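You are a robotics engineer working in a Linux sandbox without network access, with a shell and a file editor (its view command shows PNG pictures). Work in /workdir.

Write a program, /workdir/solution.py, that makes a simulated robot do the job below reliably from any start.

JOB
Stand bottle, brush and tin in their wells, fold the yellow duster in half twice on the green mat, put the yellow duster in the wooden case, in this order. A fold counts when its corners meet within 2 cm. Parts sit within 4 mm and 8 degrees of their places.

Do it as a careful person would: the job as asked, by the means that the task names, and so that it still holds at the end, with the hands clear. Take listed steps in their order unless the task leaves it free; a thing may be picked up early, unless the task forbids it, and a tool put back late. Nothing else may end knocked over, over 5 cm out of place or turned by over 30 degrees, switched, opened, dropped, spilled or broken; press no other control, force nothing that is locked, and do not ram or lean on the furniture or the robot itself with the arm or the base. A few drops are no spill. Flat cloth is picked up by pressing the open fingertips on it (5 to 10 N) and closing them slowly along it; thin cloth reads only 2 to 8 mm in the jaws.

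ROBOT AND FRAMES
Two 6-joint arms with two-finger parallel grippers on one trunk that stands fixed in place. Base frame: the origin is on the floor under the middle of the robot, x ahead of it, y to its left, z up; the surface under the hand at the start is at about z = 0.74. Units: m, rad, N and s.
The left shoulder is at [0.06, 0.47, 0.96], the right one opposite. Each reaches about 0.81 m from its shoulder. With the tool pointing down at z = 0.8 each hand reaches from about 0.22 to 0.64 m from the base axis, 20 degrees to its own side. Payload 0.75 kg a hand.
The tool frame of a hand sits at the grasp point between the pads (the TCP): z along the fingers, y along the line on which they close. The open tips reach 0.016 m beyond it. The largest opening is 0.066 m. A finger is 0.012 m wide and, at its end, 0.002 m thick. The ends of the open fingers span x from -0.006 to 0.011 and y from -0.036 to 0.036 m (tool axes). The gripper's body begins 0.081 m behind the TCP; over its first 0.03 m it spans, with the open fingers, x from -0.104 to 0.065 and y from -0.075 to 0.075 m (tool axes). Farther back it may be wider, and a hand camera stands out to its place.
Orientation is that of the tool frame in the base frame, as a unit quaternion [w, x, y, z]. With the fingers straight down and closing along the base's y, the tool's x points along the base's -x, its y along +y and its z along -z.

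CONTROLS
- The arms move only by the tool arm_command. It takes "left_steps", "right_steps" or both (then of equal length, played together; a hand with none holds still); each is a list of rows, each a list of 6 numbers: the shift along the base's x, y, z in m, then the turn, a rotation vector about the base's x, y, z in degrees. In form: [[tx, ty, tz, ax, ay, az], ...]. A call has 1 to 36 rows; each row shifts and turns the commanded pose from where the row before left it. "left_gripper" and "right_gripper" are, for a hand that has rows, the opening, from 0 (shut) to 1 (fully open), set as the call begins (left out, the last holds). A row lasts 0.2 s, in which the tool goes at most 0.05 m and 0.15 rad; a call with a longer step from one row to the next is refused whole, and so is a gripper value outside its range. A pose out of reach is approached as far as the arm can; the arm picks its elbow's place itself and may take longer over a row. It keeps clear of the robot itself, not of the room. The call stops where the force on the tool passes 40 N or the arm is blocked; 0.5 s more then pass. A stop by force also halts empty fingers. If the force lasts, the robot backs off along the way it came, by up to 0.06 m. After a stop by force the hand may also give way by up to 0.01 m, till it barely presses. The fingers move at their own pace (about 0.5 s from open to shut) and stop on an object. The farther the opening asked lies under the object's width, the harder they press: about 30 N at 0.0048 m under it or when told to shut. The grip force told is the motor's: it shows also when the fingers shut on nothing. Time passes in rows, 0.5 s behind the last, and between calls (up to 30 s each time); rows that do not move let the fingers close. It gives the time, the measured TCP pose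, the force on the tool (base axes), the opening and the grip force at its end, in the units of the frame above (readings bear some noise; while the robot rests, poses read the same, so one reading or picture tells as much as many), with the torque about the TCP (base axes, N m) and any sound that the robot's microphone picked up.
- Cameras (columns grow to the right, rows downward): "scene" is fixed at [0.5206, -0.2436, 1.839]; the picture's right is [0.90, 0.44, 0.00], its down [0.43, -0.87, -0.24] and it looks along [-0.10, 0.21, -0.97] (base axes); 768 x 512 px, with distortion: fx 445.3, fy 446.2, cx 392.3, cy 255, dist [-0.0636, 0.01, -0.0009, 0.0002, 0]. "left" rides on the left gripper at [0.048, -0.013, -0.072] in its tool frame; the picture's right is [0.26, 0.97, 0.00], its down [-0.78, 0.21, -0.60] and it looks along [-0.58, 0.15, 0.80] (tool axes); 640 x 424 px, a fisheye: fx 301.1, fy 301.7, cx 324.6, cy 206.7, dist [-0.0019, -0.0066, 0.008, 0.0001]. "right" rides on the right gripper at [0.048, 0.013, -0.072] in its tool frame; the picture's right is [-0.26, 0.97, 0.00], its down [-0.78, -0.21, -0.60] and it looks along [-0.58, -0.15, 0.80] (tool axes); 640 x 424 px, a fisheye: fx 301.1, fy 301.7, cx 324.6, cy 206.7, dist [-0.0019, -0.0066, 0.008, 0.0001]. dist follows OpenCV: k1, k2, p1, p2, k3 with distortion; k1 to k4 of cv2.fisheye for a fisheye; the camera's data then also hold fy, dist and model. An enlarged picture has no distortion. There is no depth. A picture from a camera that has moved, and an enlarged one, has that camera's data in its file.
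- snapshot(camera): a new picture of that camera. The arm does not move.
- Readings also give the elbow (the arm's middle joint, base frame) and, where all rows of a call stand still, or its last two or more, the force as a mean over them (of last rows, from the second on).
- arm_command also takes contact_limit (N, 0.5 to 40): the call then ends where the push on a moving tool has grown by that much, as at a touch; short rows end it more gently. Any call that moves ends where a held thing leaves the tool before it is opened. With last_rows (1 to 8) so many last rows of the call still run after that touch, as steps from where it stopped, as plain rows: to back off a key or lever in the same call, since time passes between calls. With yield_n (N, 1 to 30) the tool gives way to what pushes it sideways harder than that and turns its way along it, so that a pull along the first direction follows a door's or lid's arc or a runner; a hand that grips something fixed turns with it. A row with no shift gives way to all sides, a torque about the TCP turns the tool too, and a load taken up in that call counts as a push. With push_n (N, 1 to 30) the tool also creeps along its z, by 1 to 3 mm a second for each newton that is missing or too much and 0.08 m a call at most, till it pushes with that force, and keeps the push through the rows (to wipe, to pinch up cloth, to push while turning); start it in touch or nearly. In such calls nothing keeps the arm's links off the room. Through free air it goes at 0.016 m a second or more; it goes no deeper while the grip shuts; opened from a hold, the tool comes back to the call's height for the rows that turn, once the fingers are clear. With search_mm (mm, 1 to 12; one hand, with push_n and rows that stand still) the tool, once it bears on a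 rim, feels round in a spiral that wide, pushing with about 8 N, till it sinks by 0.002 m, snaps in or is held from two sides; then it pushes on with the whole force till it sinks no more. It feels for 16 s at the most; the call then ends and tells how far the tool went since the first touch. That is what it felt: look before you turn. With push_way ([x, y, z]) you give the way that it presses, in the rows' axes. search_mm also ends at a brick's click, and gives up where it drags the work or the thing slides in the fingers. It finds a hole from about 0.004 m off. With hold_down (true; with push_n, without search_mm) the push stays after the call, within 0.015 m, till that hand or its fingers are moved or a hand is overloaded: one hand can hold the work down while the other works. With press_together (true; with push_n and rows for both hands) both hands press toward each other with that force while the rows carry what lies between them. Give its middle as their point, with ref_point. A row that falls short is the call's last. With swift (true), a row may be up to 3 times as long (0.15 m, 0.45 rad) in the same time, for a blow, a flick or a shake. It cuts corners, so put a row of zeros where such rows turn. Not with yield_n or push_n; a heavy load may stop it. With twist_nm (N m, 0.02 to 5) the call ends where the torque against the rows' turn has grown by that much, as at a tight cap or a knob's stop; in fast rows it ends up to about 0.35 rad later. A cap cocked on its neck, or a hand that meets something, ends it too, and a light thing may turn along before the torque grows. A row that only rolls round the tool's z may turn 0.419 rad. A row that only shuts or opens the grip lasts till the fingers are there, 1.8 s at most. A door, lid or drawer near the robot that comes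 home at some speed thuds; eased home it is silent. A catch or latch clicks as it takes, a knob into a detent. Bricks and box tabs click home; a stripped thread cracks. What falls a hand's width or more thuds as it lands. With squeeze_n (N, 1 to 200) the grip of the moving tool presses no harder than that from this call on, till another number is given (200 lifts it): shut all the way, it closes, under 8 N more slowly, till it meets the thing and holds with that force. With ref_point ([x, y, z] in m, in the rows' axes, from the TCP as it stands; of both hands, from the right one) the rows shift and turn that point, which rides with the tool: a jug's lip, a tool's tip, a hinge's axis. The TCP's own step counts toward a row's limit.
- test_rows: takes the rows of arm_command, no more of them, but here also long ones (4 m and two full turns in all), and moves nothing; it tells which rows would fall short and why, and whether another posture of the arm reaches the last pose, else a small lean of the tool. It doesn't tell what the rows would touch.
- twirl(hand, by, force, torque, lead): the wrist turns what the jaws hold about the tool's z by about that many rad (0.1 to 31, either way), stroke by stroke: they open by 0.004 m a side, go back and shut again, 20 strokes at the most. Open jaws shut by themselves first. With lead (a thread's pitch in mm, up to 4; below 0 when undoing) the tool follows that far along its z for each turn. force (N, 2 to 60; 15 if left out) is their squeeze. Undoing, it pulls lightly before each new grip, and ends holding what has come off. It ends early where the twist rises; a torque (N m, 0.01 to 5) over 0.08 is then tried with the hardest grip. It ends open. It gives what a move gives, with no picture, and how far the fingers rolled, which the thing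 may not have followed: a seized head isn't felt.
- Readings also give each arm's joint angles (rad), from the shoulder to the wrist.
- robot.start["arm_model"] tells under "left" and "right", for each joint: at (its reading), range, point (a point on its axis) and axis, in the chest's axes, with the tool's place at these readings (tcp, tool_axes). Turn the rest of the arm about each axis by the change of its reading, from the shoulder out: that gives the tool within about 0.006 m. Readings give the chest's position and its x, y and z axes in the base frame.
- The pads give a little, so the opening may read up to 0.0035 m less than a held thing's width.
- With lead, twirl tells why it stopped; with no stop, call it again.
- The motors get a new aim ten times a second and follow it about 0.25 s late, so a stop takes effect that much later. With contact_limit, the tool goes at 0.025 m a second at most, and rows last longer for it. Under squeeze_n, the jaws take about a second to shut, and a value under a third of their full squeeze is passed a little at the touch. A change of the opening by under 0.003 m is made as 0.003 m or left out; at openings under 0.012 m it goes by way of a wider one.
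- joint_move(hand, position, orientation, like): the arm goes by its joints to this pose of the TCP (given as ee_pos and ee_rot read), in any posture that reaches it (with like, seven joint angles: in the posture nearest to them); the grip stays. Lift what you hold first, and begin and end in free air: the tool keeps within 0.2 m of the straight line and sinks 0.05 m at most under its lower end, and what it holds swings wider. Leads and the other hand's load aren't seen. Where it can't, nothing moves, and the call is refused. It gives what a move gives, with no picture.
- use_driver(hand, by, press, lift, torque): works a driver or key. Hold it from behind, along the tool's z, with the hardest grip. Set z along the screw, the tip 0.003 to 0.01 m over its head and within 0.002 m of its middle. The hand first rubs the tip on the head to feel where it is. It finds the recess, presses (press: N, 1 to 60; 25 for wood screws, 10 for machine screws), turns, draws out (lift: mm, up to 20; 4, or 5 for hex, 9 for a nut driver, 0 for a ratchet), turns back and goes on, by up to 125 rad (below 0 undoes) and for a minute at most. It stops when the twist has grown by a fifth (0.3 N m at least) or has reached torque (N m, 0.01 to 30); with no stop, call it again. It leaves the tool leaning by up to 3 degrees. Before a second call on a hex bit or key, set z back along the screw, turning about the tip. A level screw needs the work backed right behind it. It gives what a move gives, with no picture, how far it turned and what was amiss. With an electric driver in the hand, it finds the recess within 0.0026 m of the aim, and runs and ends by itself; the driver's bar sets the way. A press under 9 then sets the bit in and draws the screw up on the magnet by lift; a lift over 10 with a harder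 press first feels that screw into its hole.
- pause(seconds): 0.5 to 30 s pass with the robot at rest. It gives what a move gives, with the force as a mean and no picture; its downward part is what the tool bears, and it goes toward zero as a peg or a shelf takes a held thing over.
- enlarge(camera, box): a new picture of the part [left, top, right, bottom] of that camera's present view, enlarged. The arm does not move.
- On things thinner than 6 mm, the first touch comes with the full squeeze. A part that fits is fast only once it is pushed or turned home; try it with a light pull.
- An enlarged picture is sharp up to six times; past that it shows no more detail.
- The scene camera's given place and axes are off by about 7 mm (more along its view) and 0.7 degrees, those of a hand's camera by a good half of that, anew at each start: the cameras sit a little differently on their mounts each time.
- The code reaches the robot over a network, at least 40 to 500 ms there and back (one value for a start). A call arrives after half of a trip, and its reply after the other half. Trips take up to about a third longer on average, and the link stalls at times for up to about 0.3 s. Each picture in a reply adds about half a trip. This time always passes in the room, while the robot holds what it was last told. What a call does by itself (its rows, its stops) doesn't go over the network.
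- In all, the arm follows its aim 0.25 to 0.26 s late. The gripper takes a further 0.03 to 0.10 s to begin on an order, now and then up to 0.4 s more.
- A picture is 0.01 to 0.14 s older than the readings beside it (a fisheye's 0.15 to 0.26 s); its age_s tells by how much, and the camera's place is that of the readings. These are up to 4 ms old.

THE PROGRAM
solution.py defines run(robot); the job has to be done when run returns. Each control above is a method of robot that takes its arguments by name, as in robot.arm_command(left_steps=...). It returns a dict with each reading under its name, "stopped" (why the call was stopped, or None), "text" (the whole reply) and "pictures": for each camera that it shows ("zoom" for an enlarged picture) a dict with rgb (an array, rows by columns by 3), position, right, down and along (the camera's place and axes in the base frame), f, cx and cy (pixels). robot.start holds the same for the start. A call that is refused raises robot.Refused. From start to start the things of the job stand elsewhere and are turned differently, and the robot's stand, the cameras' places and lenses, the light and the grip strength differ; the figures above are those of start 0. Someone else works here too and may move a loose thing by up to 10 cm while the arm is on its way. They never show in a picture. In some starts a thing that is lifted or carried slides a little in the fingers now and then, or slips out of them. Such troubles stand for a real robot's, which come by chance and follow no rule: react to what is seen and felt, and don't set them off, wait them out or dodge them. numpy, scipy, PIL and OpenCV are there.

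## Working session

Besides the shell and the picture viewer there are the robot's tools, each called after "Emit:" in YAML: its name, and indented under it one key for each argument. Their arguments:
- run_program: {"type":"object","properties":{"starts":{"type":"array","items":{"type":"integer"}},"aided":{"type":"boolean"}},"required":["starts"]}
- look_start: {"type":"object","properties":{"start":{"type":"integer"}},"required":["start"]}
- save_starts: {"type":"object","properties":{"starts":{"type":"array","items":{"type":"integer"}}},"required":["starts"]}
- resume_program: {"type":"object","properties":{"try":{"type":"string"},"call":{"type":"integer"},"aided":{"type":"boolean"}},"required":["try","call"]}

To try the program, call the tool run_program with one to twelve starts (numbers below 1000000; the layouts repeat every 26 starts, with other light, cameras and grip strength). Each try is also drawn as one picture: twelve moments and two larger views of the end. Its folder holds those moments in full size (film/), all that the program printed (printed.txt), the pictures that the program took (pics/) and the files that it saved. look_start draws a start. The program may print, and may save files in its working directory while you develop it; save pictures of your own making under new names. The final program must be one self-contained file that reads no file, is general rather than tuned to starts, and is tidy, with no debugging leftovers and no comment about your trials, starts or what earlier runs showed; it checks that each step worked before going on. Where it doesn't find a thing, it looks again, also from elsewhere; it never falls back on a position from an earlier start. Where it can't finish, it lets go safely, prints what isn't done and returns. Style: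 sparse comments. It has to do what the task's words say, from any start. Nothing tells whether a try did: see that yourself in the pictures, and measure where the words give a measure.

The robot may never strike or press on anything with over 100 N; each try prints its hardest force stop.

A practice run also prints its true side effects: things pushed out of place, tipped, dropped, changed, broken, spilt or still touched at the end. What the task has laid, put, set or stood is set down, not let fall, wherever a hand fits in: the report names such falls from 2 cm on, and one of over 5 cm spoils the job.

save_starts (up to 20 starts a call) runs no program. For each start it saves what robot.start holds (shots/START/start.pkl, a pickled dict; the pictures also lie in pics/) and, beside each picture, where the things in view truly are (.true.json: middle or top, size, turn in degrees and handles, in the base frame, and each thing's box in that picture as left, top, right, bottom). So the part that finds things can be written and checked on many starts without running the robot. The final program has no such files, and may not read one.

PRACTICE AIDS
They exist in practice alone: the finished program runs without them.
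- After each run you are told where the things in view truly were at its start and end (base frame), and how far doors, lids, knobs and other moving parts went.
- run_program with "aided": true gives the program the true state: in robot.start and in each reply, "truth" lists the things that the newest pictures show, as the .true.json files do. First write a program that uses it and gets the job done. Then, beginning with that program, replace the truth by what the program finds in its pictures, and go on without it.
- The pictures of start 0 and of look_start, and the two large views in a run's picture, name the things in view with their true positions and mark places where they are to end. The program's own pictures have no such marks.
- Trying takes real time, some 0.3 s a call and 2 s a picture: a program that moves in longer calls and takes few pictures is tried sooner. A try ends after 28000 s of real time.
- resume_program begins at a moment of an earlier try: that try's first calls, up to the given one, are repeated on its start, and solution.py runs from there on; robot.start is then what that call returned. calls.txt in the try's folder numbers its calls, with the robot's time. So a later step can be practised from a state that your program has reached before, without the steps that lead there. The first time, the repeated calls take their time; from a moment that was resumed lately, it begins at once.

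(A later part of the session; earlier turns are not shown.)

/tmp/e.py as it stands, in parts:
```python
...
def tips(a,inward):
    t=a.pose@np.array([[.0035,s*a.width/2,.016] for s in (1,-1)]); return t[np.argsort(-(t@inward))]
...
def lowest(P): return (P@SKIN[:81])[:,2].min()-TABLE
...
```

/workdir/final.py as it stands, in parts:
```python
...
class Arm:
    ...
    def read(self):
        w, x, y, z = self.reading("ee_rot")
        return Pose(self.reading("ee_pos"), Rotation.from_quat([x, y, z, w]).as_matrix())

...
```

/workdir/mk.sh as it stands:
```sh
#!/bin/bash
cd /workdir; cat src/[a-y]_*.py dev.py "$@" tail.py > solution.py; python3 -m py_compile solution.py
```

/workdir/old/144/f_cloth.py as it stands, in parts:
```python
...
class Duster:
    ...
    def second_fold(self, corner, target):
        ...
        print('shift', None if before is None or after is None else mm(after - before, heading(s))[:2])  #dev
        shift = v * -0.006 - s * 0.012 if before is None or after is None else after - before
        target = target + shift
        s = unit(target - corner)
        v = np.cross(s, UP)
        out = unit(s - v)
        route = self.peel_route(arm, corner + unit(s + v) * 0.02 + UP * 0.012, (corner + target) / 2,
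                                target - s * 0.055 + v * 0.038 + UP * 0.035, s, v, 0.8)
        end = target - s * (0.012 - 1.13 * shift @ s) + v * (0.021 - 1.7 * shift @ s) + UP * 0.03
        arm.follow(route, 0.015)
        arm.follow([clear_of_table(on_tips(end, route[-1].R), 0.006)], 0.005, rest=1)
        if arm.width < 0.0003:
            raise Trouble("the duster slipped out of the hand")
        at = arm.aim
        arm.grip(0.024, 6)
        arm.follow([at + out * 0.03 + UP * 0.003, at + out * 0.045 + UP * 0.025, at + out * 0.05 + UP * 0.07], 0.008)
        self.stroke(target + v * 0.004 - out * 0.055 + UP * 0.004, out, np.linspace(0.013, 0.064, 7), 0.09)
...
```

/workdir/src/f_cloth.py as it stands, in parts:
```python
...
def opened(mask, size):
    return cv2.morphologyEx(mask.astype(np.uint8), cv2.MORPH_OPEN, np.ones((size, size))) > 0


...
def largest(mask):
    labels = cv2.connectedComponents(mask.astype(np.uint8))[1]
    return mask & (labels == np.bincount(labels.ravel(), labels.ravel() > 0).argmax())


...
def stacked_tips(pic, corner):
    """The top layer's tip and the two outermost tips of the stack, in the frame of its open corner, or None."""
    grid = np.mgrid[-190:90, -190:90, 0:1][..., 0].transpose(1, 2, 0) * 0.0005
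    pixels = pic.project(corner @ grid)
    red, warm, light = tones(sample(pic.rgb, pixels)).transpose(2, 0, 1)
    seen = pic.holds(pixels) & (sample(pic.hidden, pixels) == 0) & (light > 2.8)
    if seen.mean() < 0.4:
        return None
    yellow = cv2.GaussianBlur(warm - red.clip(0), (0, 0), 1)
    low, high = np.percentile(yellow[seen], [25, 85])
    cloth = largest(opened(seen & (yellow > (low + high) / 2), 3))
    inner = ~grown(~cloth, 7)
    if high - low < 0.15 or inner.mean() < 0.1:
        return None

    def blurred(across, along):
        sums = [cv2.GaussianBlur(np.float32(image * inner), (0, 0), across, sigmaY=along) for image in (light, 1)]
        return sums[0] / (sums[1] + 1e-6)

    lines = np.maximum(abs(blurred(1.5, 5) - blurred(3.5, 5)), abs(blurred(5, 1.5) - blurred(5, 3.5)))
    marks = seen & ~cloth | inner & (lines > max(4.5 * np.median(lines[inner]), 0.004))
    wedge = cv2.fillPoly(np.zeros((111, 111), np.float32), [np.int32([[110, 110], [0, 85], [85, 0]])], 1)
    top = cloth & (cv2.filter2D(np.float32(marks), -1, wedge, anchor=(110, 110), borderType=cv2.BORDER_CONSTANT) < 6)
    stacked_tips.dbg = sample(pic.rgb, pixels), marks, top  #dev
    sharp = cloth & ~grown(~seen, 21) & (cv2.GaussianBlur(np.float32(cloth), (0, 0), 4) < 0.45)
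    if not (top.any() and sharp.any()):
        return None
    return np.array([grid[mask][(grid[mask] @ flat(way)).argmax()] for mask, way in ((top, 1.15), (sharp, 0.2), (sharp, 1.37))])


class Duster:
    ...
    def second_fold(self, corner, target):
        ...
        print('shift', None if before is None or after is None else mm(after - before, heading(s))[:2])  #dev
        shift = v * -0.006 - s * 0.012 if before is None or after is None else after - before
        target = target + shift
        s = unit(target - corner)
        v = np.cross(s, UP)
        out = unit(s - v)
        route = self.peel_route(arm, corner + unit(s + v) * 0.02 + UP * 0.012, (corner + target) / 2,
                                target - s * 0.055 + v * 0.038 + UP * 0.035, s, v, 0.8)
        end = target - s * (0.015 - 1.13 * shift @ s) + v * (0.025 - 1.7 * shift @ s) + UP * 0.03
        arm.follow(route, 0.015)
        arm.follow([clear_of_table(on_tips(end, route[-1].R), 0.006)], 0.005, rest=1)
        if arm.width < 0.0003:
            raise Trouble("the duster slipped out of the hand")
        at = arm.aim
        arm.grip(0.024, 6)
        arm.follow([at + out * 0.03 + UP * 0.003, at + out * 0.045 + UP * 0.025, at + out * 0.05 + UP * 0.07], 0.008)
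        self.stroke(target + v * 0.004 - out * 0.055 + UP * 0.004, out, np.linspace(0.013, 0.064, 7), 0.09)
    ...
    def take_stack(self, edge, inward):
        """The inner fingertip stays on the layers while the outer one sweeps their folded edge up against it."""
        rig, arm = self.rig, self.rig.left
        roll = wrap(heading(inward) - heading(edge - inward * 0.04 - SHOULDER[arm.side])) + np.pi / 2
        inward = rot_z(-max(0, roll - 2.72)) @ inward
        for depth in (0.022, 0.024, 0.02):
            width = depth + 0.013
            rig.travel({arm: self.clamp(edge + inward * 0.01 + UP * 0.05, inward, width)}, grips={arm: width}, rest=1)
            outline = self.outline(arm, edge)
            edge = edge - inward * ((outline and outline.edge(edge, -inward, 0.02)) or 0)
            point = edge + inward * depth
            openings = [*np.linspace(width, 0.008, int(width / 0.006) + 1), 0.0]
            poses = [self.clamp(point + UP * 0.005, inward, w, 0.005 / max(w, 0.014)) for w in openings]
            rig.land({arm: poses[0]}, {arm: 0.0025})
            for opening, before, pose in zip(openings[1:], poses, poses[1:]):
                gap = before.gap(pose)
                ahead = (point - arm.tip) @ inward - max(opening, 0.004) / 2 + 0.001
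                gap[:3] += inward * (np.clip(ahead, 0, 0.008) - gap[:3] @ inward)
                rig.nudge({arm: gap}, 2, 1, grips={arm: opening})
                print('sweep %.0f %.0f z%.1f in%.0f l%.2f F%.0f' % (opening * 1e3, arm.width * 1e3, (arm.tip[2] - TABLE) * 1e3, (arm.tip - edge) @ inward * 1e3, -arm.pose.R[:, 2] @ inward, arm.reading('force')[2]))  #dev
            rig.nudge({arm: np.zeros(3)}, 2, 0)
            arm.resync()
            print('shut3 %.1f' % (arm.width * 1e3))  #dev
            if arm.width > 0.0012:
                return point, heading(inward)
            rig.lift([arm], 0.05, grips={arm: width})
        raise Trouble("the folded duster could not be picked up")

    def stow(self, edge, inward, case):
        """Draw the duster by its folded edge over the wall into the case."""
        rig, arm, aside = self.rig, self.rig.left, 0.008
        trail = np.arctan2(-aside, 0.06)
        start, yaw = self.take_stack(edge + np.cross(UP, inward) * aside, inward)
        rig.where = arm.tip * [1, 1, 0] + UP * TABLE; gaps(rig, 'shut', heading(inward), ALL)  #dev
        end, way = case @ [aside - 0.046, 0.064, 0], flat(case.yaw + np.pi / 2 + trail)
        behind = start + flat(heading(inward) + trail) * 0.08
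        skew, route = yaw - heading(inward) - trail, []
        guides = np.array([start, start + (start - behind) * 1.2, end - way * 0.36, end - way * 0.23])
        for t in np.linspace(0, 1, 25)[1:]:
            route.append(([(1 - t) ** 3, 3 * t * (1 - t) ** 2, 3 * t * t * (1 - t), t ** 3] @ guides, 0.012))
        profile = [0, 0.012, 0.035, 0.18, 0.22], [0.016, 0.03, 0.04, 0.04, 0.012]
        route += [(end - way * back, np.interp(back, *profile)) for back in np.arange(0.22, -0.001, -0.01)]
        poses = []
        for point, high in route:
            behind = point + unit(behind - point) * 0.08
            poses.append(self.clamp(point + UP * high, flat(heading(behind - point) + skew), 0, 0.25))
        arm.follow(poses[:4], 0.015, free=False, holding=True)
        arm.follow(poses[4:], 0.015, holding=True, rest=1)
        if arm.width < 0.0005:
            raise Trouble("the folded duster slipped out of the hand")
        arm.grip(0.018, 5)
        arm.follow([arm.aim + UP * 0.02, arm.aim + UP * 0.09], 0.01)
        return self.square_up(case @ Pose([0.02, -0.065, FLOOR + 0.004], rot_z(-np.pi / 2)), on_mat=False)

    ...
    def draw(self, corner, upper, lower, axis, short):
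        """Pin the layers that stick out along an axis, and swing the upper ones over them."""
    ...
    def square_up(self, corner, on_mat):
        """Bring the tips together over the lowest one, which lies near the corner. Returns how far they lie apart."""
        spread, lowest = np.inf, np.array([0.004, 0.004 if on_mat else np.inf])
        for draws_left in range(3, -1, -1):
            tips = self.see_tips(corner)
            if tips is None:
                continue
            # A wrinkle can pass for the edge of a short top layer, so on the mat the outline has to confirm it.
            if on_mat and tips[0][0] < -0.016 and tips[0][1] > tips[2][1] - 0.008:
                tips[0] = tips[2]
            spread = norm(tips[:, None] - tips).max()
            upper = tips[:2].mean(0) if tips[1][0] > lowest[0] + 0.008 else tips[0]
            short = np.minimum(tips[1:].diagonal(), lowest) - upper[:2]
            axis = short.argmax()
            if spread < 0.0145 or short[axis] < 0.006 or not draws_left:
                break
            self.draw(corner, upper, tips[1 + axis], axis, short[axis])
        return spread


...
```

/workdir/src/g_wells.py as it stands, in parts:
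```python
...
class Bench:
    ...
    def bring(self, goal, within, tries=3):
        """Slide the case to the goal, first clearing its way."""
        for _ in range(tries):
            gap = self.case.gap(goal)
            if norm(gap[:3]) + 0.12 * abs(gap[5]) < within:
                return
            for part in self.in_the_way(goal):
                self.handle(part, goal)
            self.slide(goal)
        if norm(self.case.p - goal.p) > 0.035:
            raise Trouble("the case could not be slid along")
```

```bash
cd /workdir && cat rg2.py; for r in 144 146; do for d in runs/${r}_*; do echo -n "${d#runs/} "; grep -E "^(e1|dep|shift|pin)|^AL" $d/log.txt | head -6 | awk '{printf "%s | ", $0}' | sed 's/, /,/g' | cut -c1-190; echo; done; done
```

```text
import re,glob,numpy as np
np.set_printoptions(precision=2,suppress=True,linewidth=200)
rows=[]
for f in sorted(glob.glob('runs/1[234][0-9]_*/log.txt')):
    run=int(f[5:8]); src=open(f.replace('log.txt','solution.py')).read()
    m=re.search(r'end = target - s \* \(([\d.]+) - ([\d.]+) \* shift @ s\) \+ v \* \(([\d.]+) - ([\d.]+)',src)
    L=open(f).read().split('\n')
    def get(k,last=True):
        l=[x for x in L if x.startswith(k+' ')]
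        return np.array(re.findall(r'-?\d+',l[-1 if last else 0][len(k):].split('max')[0]),float) if l else None
    e,d,sh,al=get('e1'),get('dep'),get('shift'),get('AL',False)
    if m is None or any(x is None or len(x)==0 for x in (e,d,sh,al)): continue
    if 'shut3' in open(f).read().split('AL ')[0]: continue
    rows.append(np.r_[run,int(f.split('start')[1].split('/')[0]),float(m[1])*1e3,float(m[3])*1e3,e[:2],e[3:5],d,sh,al.reshape(3,3)[:,:2].ravel()])
R=np.array(rows); print(len(R),sorted(set(R[:,0])))
names='sb vb Ax Ay Bx By dep0 dep1 sh0 sh1'.split()
bad=(np.abs(R[:,12:]).max(1)>26)
print(R[bad].astype(int))
G=R[~bad]; print('mean',G[:,2:].mean(0)); print('sd',G[:,2:].std(0))
for j,n in enumerate('Ax Ay Bx By Cx Cy'.split()):
    y=G[:,12+j]+(G[:,3]-24)*(n in('By','Cy'))+(G[:,2]-12)*(n in('Bx','Cx')); X=G[:,4:12]-G[:,4:12].mean(0); 
    w=np.linalg.solve(X.T@X+20*np.eye(8),X.T@(y-y.mean())); se=np.sqrt(np.diag(np.linalg.inv(X.T@X+20*np.eye(8))))*(y-X@w).std()
    print(n,'mean %.1f sd %.1f -> %.1f'%(y.mean(),y.std(),(y-X@w).std()),' '.join('%s %.2f%s'%(a,b,'*'*int(abs(b)/c>2)) for a,b,c in zip(names[2:],w,se)))
D=np.array([[np.cos(.72),-np.sin(.72)],[np.sin(.72),np.cos(.72)]])
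for run in sorted(set(R[:,0])):
    X=R[R[:,0]==run]; P=np.concatenate([X[:,12:].reshape(-1,3,2),np.zeros((len(X),1,2))],1)
    sp=np.linalg.norm(P[:,:,None]-P[:,None],axis=-1).max((1,2))
    print(int(run),X[0,2:4],'med',np.median(X[:,12:],0),'e1',X[:,4:8].mean(0).round(1),np.sort(sp).astype(int))
X=R[R[:,0]==146]; print(X[:,1:].astype(int))
144_start208 e1 [[1,-10,13],[5,6,2]] | dep [20,0] | shift [-7,4] | pin [1,0,0] [7.8,-10.7,7.3] | AL [[3,-3,5],[5,-2,6],[-2,-2,7]] max 7/8 | AL [[2,0,7],[0,1,10],[-13,12,8]] max 19/19 | 

144_start210 e1 [[2,-2,4],[4,9,2]] | dep [23,-3] | shift [-14,8] | pin [1,0,0] [13.1,-13.7,8.1] | AL [[-2,3,0],[5,7,7],[-1,13,9]] max 13/16 | AL [[-2,3,1],[-7,11,4],[-11,19,7]] max 21/23 | 

144_start213 e1 [[5,-16,1],[0,0,8]] | dep [21,-2] | shift [-15,9] | pin [0,-1,-1] [11.0,-13.2,6.0] | AL [[-5,5,1],[17,-5,6],[8,-7,4]] max 25/25 | pin [3,0,0] [10.0,-9.4,8.9] | 

144_start215 e1 [[4,-5,16],[-6,12,0]] | dep [24,2] | shift [-17,8] | pin [0,-1,-1] [12.2,-14.1,9.2] | AL [[1,-2,5],[-16,-37,8],[-1,-22,7]] max 40/41 | pin [0,-1,0] [8.3,-6.4,7.1] | 

144_start216 e1 [[1,-6,6],[10,-6,2]] | dep [23,-1] | shift [-6,2] | pin [1,0,0] [7.2,-9.5,6.1] | AL [[1,4,0],[2,14,5],[-1,15,6]] max 15/16 | AL [[0,5,2],[-5,17,5],[-10,21,6]] max 23/24 | 

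144_start218 e1 [[6,-1,6],[2,10,4]] | dep [21,-1] | shift [-16,7] | pin [0,1,0] [10.9,-14.1,7.4] | AL [[3,-1,0],[4,-2,6],[1,-2,7]] max 5/8 | AL [[-1,4,0],[-2,5,6],[-6,8,7]] max 10/12 | 

144_start221 e1 [[-5,-4,3],[2,8,1]] | dep [21,0] | shift [-7,3] | pin [1,0,0] [6.8,-6.9,5.2] | AL [[5,6,2],[9,2,13],[2,-10,6]] max 16/17 | pin [2,0,0] [14.6,-10.7,8.4] | 

144_start222 e1 [[8,-3,13],[7,10,1]] | dep [22,3] | shift [-9,5] | pin [0,0,-1] [9.3,-11.0,5.6] | AL [[6,-5,4],[6,-1,8],[6,-7,6]] max 9/11 | AL [[-1,2,6],[-4,5,7],[-9,11,8]] max 14/16 | 

144_start226 e1 [[3,-14,8],[-2,7,3]] | dep [20,-3] | shift [-6,3] | pin [1,1,-1] [11.0,-12.8,7.1] | AL [[-9,2,4],[3,4,14],[4,-9,7]] max 17/17 | pin [0,-1,0] [11.8,-8.8,9.7] | 

144_start228 e1 [[5,-13,1],[9,0,6]] | dep [21,-2] | shift [-16,9] | pin [0,0,0] [9.1,-12.1,7.2] | AL [[-6,0,1],[4,9,6],[0,9,6]] max 13/14 | AL [[-5,1,4],[-5,11,9],[-10,27,4]] max 29/29 | 

144_start231 e1 [[-4,-10,9],[4,2,4]] | dep [20,-5] | shift [-6,4] | pin [1,1,0] [11.3,-12.3,4.7] | AL [[-4,6,3],[2,-2,8],[-1,-8,7]] max 15/16 | AL [[-3,8,4],[-5,-1,12],[-24,11,8]] max 27/28 | 

144_start233 e1 [[1,-6,11],[-4,9,0]] | dep [22,1] | shift [-15,7] | pin [0,0,-1] [10.4,-13.6,6.6] | AL [[6,4,4],[12,-11,6],[1,-8,6]] max 17/17 | pin [0,0,0] [2.9,-2.4,6.6] | 

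146_start209 e1 [[4,-5,11],[6,8,2]] | dep [22,-3] | shift [-8,4] | pin [-1,-1,0] [11.5,-11.4,8.2] | AL [[-2,-1,5],[-1,-1,15],[0,-14,6]] max 14/16 | pin [1,0,0] [11.2,-7.6,9.4] | 

146_start211 e1 [[-6,-14,0],[-2,5,3]] | dep [23,0] | shift [-16,9] | pin [0,-1,0] [5.8,-9.4,7.2] | AL [[0,12,3],[1,-5,12],[-48,-26,27]] max 61/66 | pin [0,-1,0] [13.9,-9.7,9.7] | 

146_start212 e1 [[2,-4,5],[6,5,1]] | dep [20,-1] | shift [-13,8] | pin [-1,1,0] [10.3,-11.1,5.7] | AL [[12,-1,4],[-1,-20,19],[-4,-32,11]] max 35/35 | pin [0,2,0] [-9.2,4.5,5.5] | 

146_start214 e1 [[2,-15,3],[0,-1,0]] | dep [21,-4] | shift [-13,7] | pin [-1,0,-1] [11.2,-11.7,7.3] | AL [[-7,1,0],[7,-5,4],[3,-10,5]] max 15/16 | AL [[-5,-1,2],[-7,-4,7],[-18,9,3]] max 21/21 | 

146_start217 e1 [[4,-5,12],[-1,11,3]] | dep [21,1] | shift [-13,6] | pin [-1,-1,0] [10.1,-13.0,8.2] | AL [[18,-10,8],[0,-24,16],[-7,-34,7]] max 35/36 | pin [1,0,0] [11.2,-9.0,10.1] | 

146_start219 e1 [[9,4,14],[9,13,5]] | dep [21,-5] | shift [-3,2] | pin [0,1,-1] [11.6,-13.6,7.4] | AL [[10,-7,2],[9,3,8],[15,0,7]] max 15/16 | AL [[11,-10,5],[3,-2,13],[-20,29,0]] max 49/49 | 

146_start220 e1 [[-1,-2,12],[15,15,6]] | dep [21,-4] | shift [-15,10] | pin [1,0,-1] [13.9,-13.4,5.7] | AL [[13,-4,4],[-8,-2,3],[-1,-3,5]] max 21/21 | AL [[10,-3,8],[-22,7,0],[-24,15,3]] max 39/39 | 

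146_start223 e1 [[1,-9,12],[6,6,2]] | dep [22,-3] | shift [-12,5] | pin [1,0,-1] [10.2,-11.9,6.9] | AL [[1,4,5],[3,-14,13],[0,-22,8]] max 26/26 | AL [[-1,11,4],[-17,1,8],[-23,0,9]] max 24/25 | 

146_start224 e1 [[0,-11,13],[4,3,2]] | dep [20,-5] | shift [-5,4] | pin [1,0,-1] [2.2,-4.0,5.6] | AL [[-3,5,5],[5,-1,9],[0,-4,8]] max 10/11 | AL [[-3,6,6],[-3,4,10],[-5,0,9]] max 7/11 | 

146_start225 e1 [[5,-3,14],[-3,9,1]] | dep [21,-5] | shift [-14,8] | pin [-1,1,-1] [13.8,-14.6,6.6] | AL [[3,-3,4],[-1,-6,12],[-1,-20,4]] max 20/21 | pin [1,0,0] [14.8,-11.6,9.0] | 

146_start227 e1 [[0,-5,8],[2,14,2]] | dep [21,-4] | shift [-17,9] | pin [-1,0,0] [11.6,-12.1,8.2] | AL [[15,-9,2],[-8,-13,6],[-11,-15,6]] max 27/27 | pin [3,0,0] [11.5,-8.5,7.6] | 

146_start229 e1 [[2,-6,13],[9,8,7]] | dep [24,0] | shift [-17,9] | pin [-2,0,-3] [11.7,-12.8,5.7] | AL [[12,-11,5],[-3,-1,5],[0,1,6]] max 18/18 | AL [[4,-15,12],[-14,-2,5],[-14,4,6]] max 26/27 | 
```

```bash
cd /workdir && python3 rg2.py | head -50
```

```text
84 [np.float64(131.0), np.float64(132.0), np.float64(133.0), np.float64(134.0), np.float64(135.0), np.float64(144.0), np.float64(146.0)]
[[132  22  12  19   6 -12  15   3  21  -3 -12   8  -6  -2   8 -28   1 -25]
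 [133   5  12  19   0 -16  19   0  20  -3 -13   8  -8  -1   4  14  -2  30]
 [134   6  12  28   9  -7  17   3  22  -2  -9   5  -5  -3 -77 -67  -4  -3]
 [144 215  12  21   4  -5  -6  12  24   2 -17   8   1  -2 -16 -37  -1 -22]
 [146 211  15  25  -6 -14  -2   5  23   0 -16   9   0  12   1  -5 -48 -26]
 [146 212  15  25   2  -4   6   5  20  -1 -13   8  12  -1  -1 -20  -4 -32]
 [146 217  15  25   4  -5  -1  11  21   1 -13   6  18 -10   0 -24  -7 -34]]
mean [ 12.35  22.05   3.97  -5.92   4.14   7.47  21.16  -1.52 -10.65   5.71   2.09  -0.19   6.16  -0.39   3.57  -3.1 ]
sd [ 0.96  3.31  4.66  5.18  5.24  4.56  1.21  2.15  4.07  2.28  6.14  5.42  5.81  8.42  5.66 10.15]
Ax mean 2.1 sd 6.1 -> 3.7 Ax -0.18 Ay 0.64* Bx 0.15 By 0.52* dep0 -0.27 dep1 0.24 sh0 0.01 sh1 0.20
Ay mean -0.2 sd 5.4 -> 3.1 Ax -0.63* Ay 0.14 Bx -0.46* By -0.57* dep0 -0.13 dep1 0.09 sh0 0.10 sh1 -0.10
Bx mean 6.5 sd 5.5 -> 4.9 Ax 0.13 Ay -0.27 Bx -0.35* By -0.21 dep0 0.18 dep1 0.04 sh0 0.31 sh1 0.13
By mean -2.3 sd 7.3 -> 6.4 Ax 0.43* Ay 0.17 Bx -0.05 By -0.36 dep0 -0.21 dep1 0.29 sh0 1.33* sh1 1.57
Cx mean 3.9 sd 5.6 -> 5.1 Ax 0.49* Ay -0.33 Bx 0.18 By 0.08 dep0 0.38 dep1 -0.16 sh0 0.34 sh1 0.26
Cy mean -5.1 sd 8.8 -> 8.1 Ax 0.57* Ay 0.04 Bx 0.31 By -0.41 dep0 0.25 dep1 0.10 sh0 0.67 sh1 1.20
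131 [12. 19.] med [ 1.  -1.   7.5  7.   4.   5.5] e1 [ 4.7 -5.1  3.8  6.8] [ 8 11 11 12 13 17 17 18 19 20 24 26]
132 [12. 19.] med [ 4.5 -1.5  7.   4.5  3.   1.5] e1 [ 5.3 -4.8  4.9  8.3] [ 5  6  9 11 12 15 18 19 24 25 25 29]
133 [12. 19.] med [ 2.5 -2.   6.5 -1.5  4.  -1. ] e1 [ 4.7 -6.1  6.9  7.3] [ 7  7  9  9 10 12 13 16 22 22 27 31]
134 [12. 28.] med [  4.5   0.5   7.5 -10.    4.5 -12. ] e1 [ 5.2 -5.8  4.   8.3] [ 11  14  16  17  20  21  22  23  24  26  29 102]
135 [12. 24.] med [-1.   1.   6.5 -5.   4.5 -9. ] e1 [ 3.2 -7.8  4.2  6.8] [ 8 13 13 13 14 15 16 16 20 24 24 25]
144 [12. 21.] med [ 1.   2.5  4.5 -1.5  0.5 -7. ] e1 [ 2.2 -7.5  2.6  5.6] [ 4  7  9 13 13 14 15 16 16 17 24 40]
146 [15. 25.] med [  6.5  -2.   -0.5  -5.   -0.5 -14.5] e1 [ 1.8 -6.2  4.2  8. ] [10 14 15 15 18 20 21 26 26 34 34 61]
[[209  15  25   4  -5   6   8  22  -3  -8   4  -2  -1  -1  -1   0 -14]
 [211  15  25  -6 -14  -2   5  23   0 -16   9   0  12   1  -5 -48 -26]
 [212  15  25   2  -4   6   5  20  -1 -13   8  12  -1  -1 -20  -4 -32]
 [214  15  25   2 -15   0  -1  21  -4 -13   7  -7   1   7  -5   3 -10]
 [217  15  25   4  -5  -1  11  21   1 -13   6  18 -10   0 -24  -7 -34]
 [219  15  25   9   4   9  13  21  -5  -3   2  10  -7   9   3  15   0]
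 [220  15  25  -1  -2  15  15  21  -4 -15  10  13  -4  -8  -2  -1  -3]
 [223  15  25   1  -9   6   6  22  -3 -12   5   1   4   3 -14   0 -22]
 [224  15  25   0 -11   4   3  20  -5  -5   4  -3   5   5  -1   0  -4]
 [225  15  25   5  -3  -3   9  21  -5 -14   8   3  -3  -1  -6  -1 -20]
 [227  15  25   0  -5   2  14  21  -4 -17   9  15  -9  -8 -13 -11 -15]
 [229  15  25   2  -6   9   8  24   0 -17   9  12 -11  -3  -1   0   1]]
```

```bash
cd /workdir && mkdir -p old/146 && cp src/*.py old/146/ && python3 - <<'EOF'
import re
p='src/f_cloth.py'; s=open(p).read()
def rep(a,b):
    global s
    assert s.count(a)==1,a
    s=s.replace(a,b)
rep("(0.015 - 1.13 * shift @ s) + v * (0.025 -","(0.012 - 1.13 * shift @ s) + v * (0.021 -")
rep("""    cloth = largest(opened(seen & (yellow > (low + high) / 2), 3))
    inner""","""    cloth = largest(opened(seen & (yellow > (low + high) / 2), 3))
    cloth = ndimage.binary_fill_holes(cloth | seen & (grid[..., :2].max(2) < -0.045))
    inner""")
rep("""    marks = seen & ~cloth | inner & (lines > max(4.5 * np.median(lines[inner]), 0.004))
""","""    lines = inner & (lines > max(3.5 * np.median(lines[inner]), 0.0031))
    _, labels, boxes, _ = cv2.connectedComponentsWithStats(lines.astype(np.uint8))
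    marks = seen & ~cloth | lines & (boxes[:, 2:4].max(1) >= 22)[labels]
""")
rep("borderType=cv2.BORDER_CONSTANT) < 6)","borderType=cv2.BORDER_CONSTANT) < 10)")
rep("((top, 1.15),","((top, 0.95),")
rep("""            upper = tips[:2].mean(0) if tips[1][0] > lowest[0] + 0.008 else tips[0]
            short = np.minimum(tips[1:].diagonal(), lowest) - upper[:2]""","""            short = np.minimum(tips[1:].diagonal(), lowest) - tips[0][:2]""")
rep("self.draw(corner, upper, tips[1 + axis]","self.draw(corner, tips[0], tips[1 + axis]")
rep("for draws_left in range(3, -1, -1):","for draws_left in range(4, -1, -1):")
rep("for depth in (0.022, 0.024, 0.02):","for depth in (0.03, 0.033, 0.025):")
rep("case @ [aside - 0.046, 0.064, 0]","case @ [aside - 0.046, 0.057, 0]")
open(p,'w').write(s)
p='src/g_wells.py'; s=open(p).read()
rep("goal.p) > 0.035:","goal.p) > 0.042:")
open(p,'w').write(s)
EOF
head -30 src/a_geom.py; grep -n "CASE_HALF *[,=]" src/*.py | head -3
```

```text
from collections import namedtuple

import cv2
import numpy as np
from scipy.optimize import least_squares
from scipy.spatial.transform import Rotation

TABLE = 0.74
UP = np.array([0.0, 0.0, 1.0])
SHOULDER = {"left": np.array([0.06, 0.47, 0.96]), "right": np.array([0.06, -0.47, 0.96])}
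UPPER_ARM, ELBOW_KINK = np.hypot(0.3, 0.06), np.arctan2(0.06, 0.3)
FOREARM, HAND = 0.3, 0.1997


class Trouble(Exception):
    """A step that could not be done."""


# ---------------------------------------------------------------- geometry

def unit(v):
    return v / (np.linalg.norm(v, axis=-1, keepdims=True) + 1e-12)


def norm(v):
    return np.linalg.norm(v, axis=-1)


def rot(v):
    return cv2.Rodrigues(np.asarray(v, float))[0]
src/c_fit.py:134:CASE_HALF, CASE_HIGH, WALL, FLOOR = np.array([0.13, 0.105]), 0.028, 0.006, 0.005
src/g_wells.py:6:CASE_BOX = corners_of([0, 0, CASE_HIGH / 2], np.r_[CASE_HALF, CASE_HIGH / 2])
src/g_wells.py:64:        return TABLE + FLOOR * (Solid(self.case, CASE_HALF, 1).distance(point) <= 0)
```

```bash
cd /workdir && sed -i 's/^from scipy.optimize import least_squares/from scipy import ndimage\nfrom scipy.optimize import least_squares/' src/a_geom.py && python3 tp2.py && ./mk.sh
```

```text
217 median 2.5 >5: 36 >8: 19 >15: 5 bias [-1.1431  0.1846] 13
```

Emit:
run_program:
  starts: [238,243,245,246,249,251,253,255,240,237,256,258]
  aided: true

```text
start 238: the program ran to its end; ended at 462 s after 290 calls; force stops 1, the hardest at 40 N; side effects: none; picture: runs/147_start238/film.png
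truly, at the start (base frame, m): fluid bottle middle [0.692, 0.302, 0.782], turned 83.0 degrees; record brush middle [0.474, 0.324, 0.759], turned 152.0 degrees; putty tin middle [0.348, 0.301, 0.757], turned 133.0 degrees; yellow duster middle [0.549, -0.193, 0.74], its own corners [[0.381, -0.087, 0.741], [0.463, -0.364, 0.741], [0.708, -0.297, 0.741], [0.626, -0.02, 0.743]], 100% lying open; green mat top [0.435, -0.03, 0.74], turned 90.0 degrees; wooden case top [0.496, 0.11, 0.745], turned -90.0 degrees; wooden case middle [0.525, 0.11, 0.755], turned -90.0 degrees
truly, at the end (base frame, m): fluid bottle middle [0.602, 0.272, 0.787], turned -13.0 degrees; record brush middle [0.631, 0.207, 0.764], turned 113.0 degrees; putty tin middle [0.659, 0.139, 0.762], turned 140.0 degrees; yellow duster middle [0.503, 0.156, 0.749], its own corners [[0.564, 0.094, 0.747], [0.572, 0.101, 0.751], [0.586, 0.114, 0.749], [0.575, 0.096, 0.746]], 28% lying open; green mat top [0.435, -0.03, 0.74], turned 90.0 degrees; wooden case top [0.514, 0.155, 0.745], turned -67.0 degrees; switch spacer middle [0.475, -0.668, 0.807], turned -90.0 degrees; switch spacer middle [0.475, -0.732, 0.807], turned -90.0 degrees; green wafer middle [0.475, -0.7, 0.795], turned -90.0 degrees; selector base middle [0.475, -0.7, 0.8], turned -90.0 degrees; scrap tray middle [0.49, -0.5, 0.752], turned -90.0 degrees; new wafer middle [0.45, -0.895, 0.765], turned -90.0 degrees

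start 243: the program ran to its end; ended at 582 s after 294 calls; force stops 1, the hardest at 40 N; side effects: none; picture: runs/147_start243/film.png
truly, at the start (base frame, m): fluid bottle middle [0.639, 0.258, 0.782], turned -30.0 degrees; record brush middle [0.511, 0.292, 0.759], turned 8.0 degrees; putty tin middle [0.322, 0.157, 0.757], turned -118.0 degrees; yellow duster middle [0.52, -0.242, 0.74], its own corners [[0.366, -0.116, 0.741], [0.414, -0.401, 0.741], [0.665, -0.365, 0.741], [0.617, -0.08, 0.743]], 100% lying open; green mat top [0.435, -0.03, 0.74], turned 90.0 degrees; wooden case top [0.496, 0.11, 0.745], turned -90.0 degrees; wooden case middle [0.525, 0.11, 0.755], turned -90.0 degrees
truly, at the end (base frame, m): fluid bottle middle [0.629, 0.185, 0.787], turned -56.0 degrees; record brush middle [0.628, 0.114, 0.764], turned -91.0 degrees; putty tin middle [0.625, 0.039, 0.762], turned -128.0 degrees; yellow duster middle [0.492, 0.127, 0.75], its own corners [[0.54, 0.055, 0.752], [0.555, 0.058, 0.753], [0.554, 0.059, 0.754], [0.54, 0.055, 0.746]], 26% lying open; green mat top [0.435, -0.03, 0.74], turned 90.0 degrees; wooden case top [0.499, 0.114, 0.745], turned -91.0 degrees; switch spacer middle [0.475, -0.668, 0.807], turned -90.0 degrees; switch spacer middle [0.475, -0.732, 0.807], turned -90.0 degrees; green wafer middle [0.475, -0.7, 0.795], turned -90.0 degrees; switch spacer middle [0.475, -0.668, 0.783], turned -90.0 degrees; selector base middle [0.475, -0.7, 0.8], turned -90.0 degrees; scrap tray middle [0.49, -0.5, 0.752], turned -90.0 degrees; new wafer middle [0.45, -0.895, 0.765], turned -90.0 degrees; burnt wafer middle [0.61, -0.71, 0.743], turned -98.0 degrees; scale plate middle [0.545, -0.895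, 0.764], turned -90.0 degrees

start 245: the program ran to its end; ended at 468 s after 275 calls; force stops 1, the hardest at 40 N; side effects: none; picture: runs/147_start245/film.png
truly, at the start (base frame, m): fluid bottle middle [0.493, 0.266, 0.782], turned -45.0 degrees; record brush middle [0.579, 0.252, 0.759], turned -162.0 degrees; putty tin middle [0.402, 0.237, 0.757], turned 63.0 degrees; yellow duster middle [0.473, -0.259, 0.74], its own corners [[0.382, -0.081, 0.741], [0.311, -0.361, 0.741], [0.555, -0.429, 0.741], [0.627, -0.149, 0.743]], 100% lying open; green mat top [0.435, -0.08, 0.74], turned 90.0 degrees; wooden case top [0.496, 0.06, 0.745], turned -90.0 degrees; wooden case middle [0.525, 0.06, 0.755], turned -90.0 degrees
truly, at the end (base frame, m): fluid bottle middle [0.624, 0.13, 0.787], turned -58.0 degrees; record brush middle [0.624, 0.057, 0.764], turned 91.0 degrees; putty tin middle [0.624, -0.017, 0.762], turned 49.0 degrees; yellow duster middle [0.484, 0.066, 0.749], its own corners [[0.537, -0.013, 0.752], [0.53, -0.013, 0.756], [0.526, -0.007, 0.755], [0.531, -0.011, 0.746]], 26% lying open; green mat top [0.435, -0.08, 0.74], turned 90.0 degrees; wooden case top [0.497, 0.055, 0.745], turned -89.0 degrees; switch spacer middle [0.475, -0.718, 0.807], turned -90.0 degrees; green wafer middle [0.475, -0.75, 0.795], turned -90.0 degrees; switch spacer middle [0.475, -0.718, 0.783], turned -90.0 degrees; switch spacer middle [0.475, -0.782, 0.807], turned -90.0 degrees; selector base middle [0.475, -0.75, 0.8], turned -90.0 degrees; scrap tray middle [0.49, -0.55, 0.752], turned -90.0 degrees; new wafer middle [0.45, -0.945, 0.765], turned -90.0 degrees

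start 246: the program ran to its end; ended at 486 s after 313 calls; force stops 0; side effects: none; picture: runs/147_start246/film.png
truly, at the start (base frame, m): fluid bottle middle [0.653, 0.264, 0.782], turned 36.0 degrees; record brush middle [0.481, 0.302, 0.759], turned 175.0 degrees; putty tin middle [0.284, 0.19, 0.757], turned 169.0 degrees; yellow duster middle [0.485, -0.214, 0.74], its own corners [[0.382, -0.043, 0.741], [0.331, -0.328, 0.741], [0.579, -0.378, 0.741], [0.631, -0.093, 0.743]], 100% lying open; green mat top [0.435, -0.03, 0.74], turned 90.0 degrees; wooden case top [0.496, 0.11, 0.745], turned -90.0 degrees; wooden case middle [0.525, 0.11, 0.755], turned -90.0 degrees
truly, at the end (base frame, m): fluid bottle middle [0.629, 0.186, 0.787], turned 5.0 degrees; record brush middle [0.629, 0.114, 0.764], turned 90.0 degrees; putty tin middle [0.629, 0.039, 0.762], turned 170.0 degrees; yellow duster middle [0.487, 0.115, 0.75], its own corners [[0.522, 0.028, 0.75], [0.539, 0.043, 0.758], [0.535, 0.043, 0.757], [0.536, 0.044, 0.746]], 26% lying open; green mat top [0.435, -0.03, 0.74], turned 90.0 degrees; wooden case top [0.503, 0.112, 0.745], turned -90.0 degrees; switch spacer middle [0.475, -0.668, 0.807], turned -90.0 degrees; switch spacer middle [0.475, -0.732, 0.807], turned -90.0 degrees; green wafer middle [0.475, -0.7, 0.795], turned -90.0 degrees; switch spacer middle [0.475, -0.668, 0.783], turned -90.0 degrees; selector base middle [0.475, -0.7, 0.8], turned -90.0 degrees; scrap tray middle [0.49, -0.5, 0.752], turned -90.0 degrees; new wafer middle [0.45, -0.895, 0.765], turned -90.0 degrees

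start 249: the program ran to its end; ended at 547 s after 288 calls; force stops 2, the hardest at 40 N; side effects: none; picture: runs/147_start249/film.png
truly, at the start (base frame, m): fluid bottle middle [0.659, 0.284, 0.782], turned -31.0 degrees; record brush middle [0.485, 0.309, 0.759], turned 45.0 degrees; putty tin middle [0.34, 0.224, 0.757], turned 174.0 degrees; yellow duster middle [0.473, -0.223, 0.74], its own corners [[0.306, -0.115, 0.741], [0.386, -0.393, 0.741], [0.631, -0.328, 0.741], [0.551, -0.051, 0.743]], 100% lying open; green mat top [0.435, -0.03, 0.74], turned 90.0 degrees; wooden case top [0.496, 0.11, 0.745], turned -90.0 degrees; wooden case middle [0.525, 0.11, 0.755], turned -90.0 degrees
truly, at the end (base frame, m): fluid bottle middle [0.629, 0.188, 0.787], turned -56.0 degrees; record brush middle [0.63, 0.117, 0.764], turned -88.0 degrees; putty tin middle [0.632, 0.044, 0.762], turned 175.0 degrees; yellow duster middle [0.494, 0.118, 0.75], its own corners [[0.546, 0.045, 0.75], [0.549, 0.047, 0.756], [0.548, 0.052, 0.756], [0.543, 0.044, 0.746]], 26% lying open; green mat top [0.435, -0.03, 0.74], turned 90.0 degrees; wooden case top [0.504, 0.11, 0.745], turned -88.0 degrees; switch spacer middle [0.475, -0.668, 0.807], turned -90.0 degrees; switch spacer middle [0.475, -0.732, 0.807], turned -90.0 degrees; green wafer middle [0.475, -0.7, 0.795], turned -90.0 degrees; switch spacer middle [0.475, -0.668, 0.783], turned -90.0 degrees; selector base middle [0.475, -0.7, 0.8], turned -90.0 degrees; scrap tray middle [0.49, -0.5, 0.752], turned -90.0 degrees; new wafer middle [0.45, -0.895, 0.765], turned -90.0 degrees

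start 251: the program ran to its end; ended at 577 s after 374 calls; force stops 0; side effects: none; picture: runs/147_start251/film.png
truly, at the start (base frame, m): fluid bottle middle [0.441, 0.234, 0.782], turned 60.0 degrees; record brush middle [0.558, 0.276, 0.759], turned -19.0 degrees; putty tin middle [0.282, 0.099, 0.757], turned 50.0 degrees; yellow duster middle [0.493, -0.238, 0.74], its own corners [[0.356, -0.094, 0.741], [0.368, -0.383, 0.741], [0.621, -0.378, 0.741], [0.609, -0.089, 0.743]], 100% lying open; green mat top [0.435, -0.08, 0.74], turned 90.0 degrees; wooden case top [0.496, 0.06, 0.745], turned -90.0 degrees; wooden case middle [0.525, 0.06, 0.755], turned -90.0 degrees
truly, at the end (base frame, m): fluid bottle middle [0.626, 0.133, 0.787], turned 45.0 degrees; record brush middle [0.624, 0.061, 0.764], turned -90.0 degrees; putty tin middle [0.628, -0.013, 0.762], turned 67.0 degrees; yellow duster middle [0.485, 0.071, 0.748], its own corners [[0.535, -0.006, 0.751], [0.538, -0.004, 0.758], [0.535, 0.002, 0.757], [0.53, -0.006, 0.746]], 27% lying open; green mat top [0.435, -0.08, 0.74], turned 90.0 degrees; wooden case top [0.499, 0.06, 0.745], turned -90.0 degrees; switch spacer middle [0.475, -0.718, 0.807], turned -90.0 degrees; green wafer middle [0.475, -0.75, 0.795], turned -90.0 degrees; switch spacer middle [0.475, -0.718, 0.783], turned -90.0 degrees; switch spacer middle [0.475, -0.782, 0.807], turned -90.0 degrees; selector base middle [0.475, -0.75, 0.8], turned -90.0 degrees; scrap tray middle [0.49, -0.55, 0.752], turned -90.0 degrees; new wafer middle [0.45, -0.945, 0.765], turned -90.0 degrees

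start 253: the program ran to its end; ended at 471 s after 285 calls; force stops 1, the hardest at 40 N; side effects: none; picture: runs/147_start253/film.png
truly, at the start (base frame, m): fluid bottle middle [0.702, 0.215, 0.782], turned -117.0 degrees; record brush middle [0.525, 0.243, 0.759], turned 25.0 degrees; putty tin middle [0.275, 0.2, 0.757], turned 29.0 degrees; yellow duster middle [0.485, -0.25, 0.74], its own corners [[0.381, -0.08, 0.741], [0.332, -0.366, 0.741], [0.581, -0.414, 0.741], [0.63, -0.129, 0.743]], 100% lying open; green mat top [0.435, -0.08, 0.74], turned 90.0 degrees; wooden case top [0.496, 0.06, 0.745], turned -90.0 degrees; wooden case middle [0.525, 0.06, 0.755], turned -90.0 degrees
truly, at the end (base frame, m): fluid bottle middle [0.628, 0.136, 0.787], turned 153.0 degrees; record brush middle [0.627, 0.066, 0.764], turned -92.0 degrees; putty tin middle [0.626, -0.009, 0.762], turned 116.0 degrees; yellow duster middle [0.48, 0.073, 0.75], its own corners [[0.53, -0.003, 0.752], [0.52, -0.001, 0.757], [0.532, 0.003, 0.753], [0.528, -0.008, 0.746]], 27% lying open; green mat top [0.435, -0.08, 0.74], turned 90.0 degrees; wooden case top [0.5, 0.064, 0.745], turned -91.0 degrees; switch spacer middle [0.475, -0.718, 0.807], turned -90.0 degrees; switch spacer middle [0.475, -0.718, 0.783], turned -90.0 degrees; green wafer middle [0.475, -0.75, 0.795], turned -90.0 degrees; switch spacer middle [0.475, -0.782, 0.807], turned -90.0 degrees; selector base middle [0.475, -0.75, 0.8], turned -90.0 degrees; scrap tray middle [0.49, -0.55, 0.752], turned -90.0 degrees; new wafer middle [0.45, -0.945, 0.765], turned -90.0 degrees

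start 255: the program ran to its end; ended at 502 s after 313 calls; force stops 2, the hardest at 40 N; side effects: none; picture: runs/147_start255/film.png
truly, at the start (base frame, m): fluid bottle middle [0.599, 0.287, 0.782], turned 77.0 degrees; record brush middle [0.469, 0.267, 0.759], turned 14.0 degrees; putty tin middle [0.308, 0.208, 0.757], turned 138.0 degrees; yellow duster middle [0.555, -0.183, 0.74], its own corners [[0.452, -0.013, 0.741], [0.401, -0.297, 0.741], [0.65, -0.348, 0.741], [0.701, -0.063, 0.743]], 100% lying open; green mat top [0.435, -0.03, 0.74], turned 90.0 degrees; wooden case top [0.496, 0.11, 0.745], turned -90.0 degrees; wooden case middle [0.525, 0.11, 0.755], turned -90.0 degrees
truly, at the end (base frame, m): fluid bottle middle [0.63, 0.187, 0.787], turned 48.0 degrees; record brush middle [0.632, 0.114, 0.764], turned -89.0 degrees; putty tin middle [0.632, 0.041, 0.762], turned 135.0 degrees; yellow duster middle [0.482, 0.117, 0.75], its own corners [[0.528, 0.04, 0.75], [0.529, 0.043, 0.753], [0.534, 0.044, 0.754], [0.526, 0.037, 0.746]], 27% lying open; green mat top [0.435, -0.03, 0.74], turned 90.0 degrees; wooden case top [0.503, 0.112, 0.745], turned -89.0 degrees; switch spacer middle [0.475, -0.668, 0.807], turned -90.0 degrees; switch spacer middle [0.475, -0.732, 0.807], turned -90.0 degrees; green wafer middle [0.475, -0.7, 0.795], turned -90.0 degrees; switch spacer middle [0.475, -0.668, 0.783], turned -90.0 degrees; selector base middle [0.475, -0.7, 0.8], turned -90.0 degrees; scrap tray middle [0.49, -0.5, 0.752], turned -90.0 degrees; new wafer middle [0.45, -0.895, 0.765], turned -90.0 degrees

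start 240: the program ran to its end; ended at 755 s after 457 calls; force stops 2, the hardest at 40 N; side effects: none; picture: runs/147_start240/film.png
truly, at the start (base frame, m): fluid bottle middle [0.393, 0.061, 0.782], turned 27.0 degrees; record brush middle [0.541, 0.217, 0.759], turned 1.0 degrees; putty tin middle [0.288, 0.166, 0.757], turned -77.0 degrees; yellow duster middle [0.557, -0.335, 0.74], its own corners [[0.487, -0.148, 0.741], [0.386, -0.419, 0.741], [0.621, -0.513, 0.741], [0.722, -0.243, 0.743]], 100% lying open; green mat top [0.485, -0.13, 0.74], turned 90.0 degrees; wooden case top [0.546, 0.01, 0.745], turned -90.0 degrees; wooden case middle [0.575, 0.01, 0.755], turned -90.0 degrees
truly, at the end (base frame, m): fluid bottle middle [0.676, 0.095, 0.787], turned 119.0 degrees; record brush middle [0.679, 0.024, 0.764], turned -88.0 degrees; putty tin middle [0.682, -0.05, 0.762], turned 29.0 degrees; yellow duster middle [0.534, 0.015, 0.749], its own corners [[0.591, -0.066, 0.747], [0.565, -0.046, 0.75], [0.591, -0.044, 0.747], [0.598, -0.072, 0.746]], 31% lying open; green mat top [0.485, -0.13, 0.74], turned 90.0 degrees; wooden case top [0.55, 0.018, 0.745], turned -88.0 degrees; switch spacer middle [0.525, -0.768, 0.807], turned -90.0 degrees; switch spacer middle [0.525, -0.768, 0.783], turned -90.0 degrees; green wafer middle [0.525, -0.8, 0.795], turned -90.0 degrees; switch spacer middle [0.525, -0.832, 0.807], turned -90.0 degrees; scrap tray middle [0.54, -0.6, 0.752], turned -90.0 degrees; selector base middle [0.525, -0.8, 0.8], turned -90.0 degrees

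start 237: the program ran to its end; ended at 591 s after 350 calls; force stops 2, the hardest at 40 N; side effects: none; picture: runs/147_start237/film.png
truly, at the start (base frame, m): fluid bottle middle [0.598, 0.371, 0.782], turned 158.0 degrees; record brush middle [0.685, 0.352, 0.759], turned 141.0 degrees; putty tin middle [0.308, 0.308, 0.757], turned 151.0 degrees; yellow duster middle [0.498, -0.175, 0.74], its own corners [[0.372, -0.02, 0.741], [0.362, -0.309, 0.741], [0.615, -0.323, 0.741], [0.625, -0.035, 0.743]], 100% lying open; green mat top [0.435, 0.02, 0.74], turned 90.0 degrees; wooden case top [0.496, 0.16, 0.745], turned -90.0 degrees; wooden case middle [0.525, 0.16, 0.755], turned -90.0 degrees
truly, at the end (base frame, m): fluid bottle middle [0.619, 0.238, 0.787], turned -141.0 degrees; record brush middle [0.62, 0.166, 0.764], turned -89.0 degrees; putty tin middle [0.622, 0.091, 0.762], turned 138.0 degrees; yellow duster middle [0.479, 0.164, 0.749], its own corners [[0.518, 0.079, 0.748], [0.534, 0.101, 0.75], [0.537, 0.092, 0.751], [0.524, 0.083, 0.746]], 28% lying open; green mat top [0.435, 0.02, 0.74], turned 90.0 degrees; wooden case top [0.492, 0.162, 0.745], turned -89.0 degrees; switch spacer middle [0.475, -0.682, 0.807], turned -90.0 degrees; switch spacer middle [0.475, -0.618, 0.807], turned -90.0 degrees; green wafer middle [0.475, -0.65, 0.795], turned -90.0 degrees; switch spacer middle [0.475, -0.618, 0.783], turned -90.0 degrees; selector base middle [0.475, -0.65, 0.8], turned -90.0 degrees; new wafer middle [0.45, -0.845, 0.765], turned -90.0 degrees; scrap tray middle [0.49, -0.45, 0.752], turned -90.0 degrees; scale plate middle [0.545, -0.845, 0.764], turned -90.0 degrees; parking board middle [0.55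, -0.845, 0.751], turned -90.0 degrees

start 256: the program ran to its end; ended at 392 s after 219 calls; force stops 0; side effects: none; picture: runs/147_start256/film.png
truly, at the start (base frame, m): fluid bottle middle [0.702, 0.239, 0.782], turned -169.0 degrees; record brush middle [0.372, 0.361, 0.759], turned 133.0 degrees; putty tin middle [0.455, 0.34, 0.757], turned 44.0 degrees; yellow duster middle [0.549, -0.146, 0.74], its own corners [[0.435, 0.018, 0.741], [0.403, -0.27, 0.741], [0.655, -0.303, 0.741], [0.686, -0.016, 0.743]], 100% lying open; green mat top [0.435, 0.02, 0.74], turned 90.0 degrees; wooden case top [0.496, 0.16, 0.745], turned -90.0 degrees; wooden case middle [0.525, 0.16, 0.755], turned -90.0 degrees
truly, at the end (base frame, m): fluid bottle middle [0.501, 0.591, 0.787], turned 70.0 degrees; record brush middle [0.498, 0.519, 0.764], turned 89.0 degrees; putty tin middle [0.498, 0.444, 0.762], turned 7.0 degrees; yellow duster middle [0.549, -0.146, 0.74], its own corners [[0.435, 0.018, 0.741], [0.403, -0.27, 0.741], [0.655, -0.303, 0.741], [0.686, -0.016, 0.743]], 100% lying open; green mat top [0.435, 0.02, 0.74], turned 90.0 degrees; wooden case top [0.372, 0.52, 0.745], turned -91.0 degrees; switch spacer middle [0.475, -0.682, 0.807], turned -90.0 degrees; switch spacer middle [0.475, -0.618, 0.807], turned -90.0 degrees; green wafer middle [0.475, -0.65, 0.795], turned -90.0 degrees; switch spacer middle [0.475, -0.618, 0.783], turned -90.0 degrees; wooden case middle [0.401, 0.519, 0.755], turned -91.0 degrees; selector base middle [0.475, -0.65, 0.8], turned -90.0 degrees; new wafer middle [0.45, -0.845, 0.765], turned -90.0 degrees; scrap tray middle [0.49, -0.45, 0.752], turned -90.0 degrees; scale plate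 middle [0.545, -0.845, 0.764], turned -90.0 degrees; parking board middle [0.55, -0.845, 0.751], turned -90.0 degrees

start 258: the program ran to its end; ended at 615 s after 366 calls; force stops 2, the hardest at 52 N; side effects: none; picture: runs/147_start258/film.png
truly, at the start (base frame, m): fluid bottle middle [0.459, 0.168, 0.782], turned -23.0 degrees; record brush middle [0.287, 0.099, 0.759], turned 40.0 degrees; putty tin middle [0.569, 0.226, 0.757], turned 11.0 degrees; yellow duster middle [0.531, -0.313, 0.74], its own corners [[0.424, -0.145, 0.741], [0.38, -0.431, 0.741], [0.629, -0.475, 0.741], [0.674, -0.19, 0.743]], 100% lying open; green mat top [0.435, -0.13, 0.74], turned 90.0 degrees; wooden case top [0.496, 0.01, 0.745], turned -90.0 degrees; wooden case middle [0.525, 0.01, 0.755], turned -90.0 degrees
truly, at the end (base frame, m): yellow duster middle [0.341, 0.509, 0.749], its own corners [[0.384, 0.424, 0.746], [0.395, 0.447, 0.748], [0.389, 0.445, 0.746], [0.386, 0.431, 0.741]], 24% lying open; green mat top [0.435, -0.13, 0.74], turned 90.0 degrees; switch spacer middle [0.475, -0.768, 0.807], turned -90.0 degrees; switch spacer middle [0.475, -0.768, 0.783], turned -90.0 degrees; green wafer middle [0.475, -0.8, 0.795], turned -90.0 degrees; switch spacer middle [0.475, -0.832, 0.807], turned -90.0 degrees; scrap tray middle [0.49, -0.6, 0.752], turned -90.0 degrees; selector base middle [0.475, -0.8, 0.8], turned -90.0 degrees
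```

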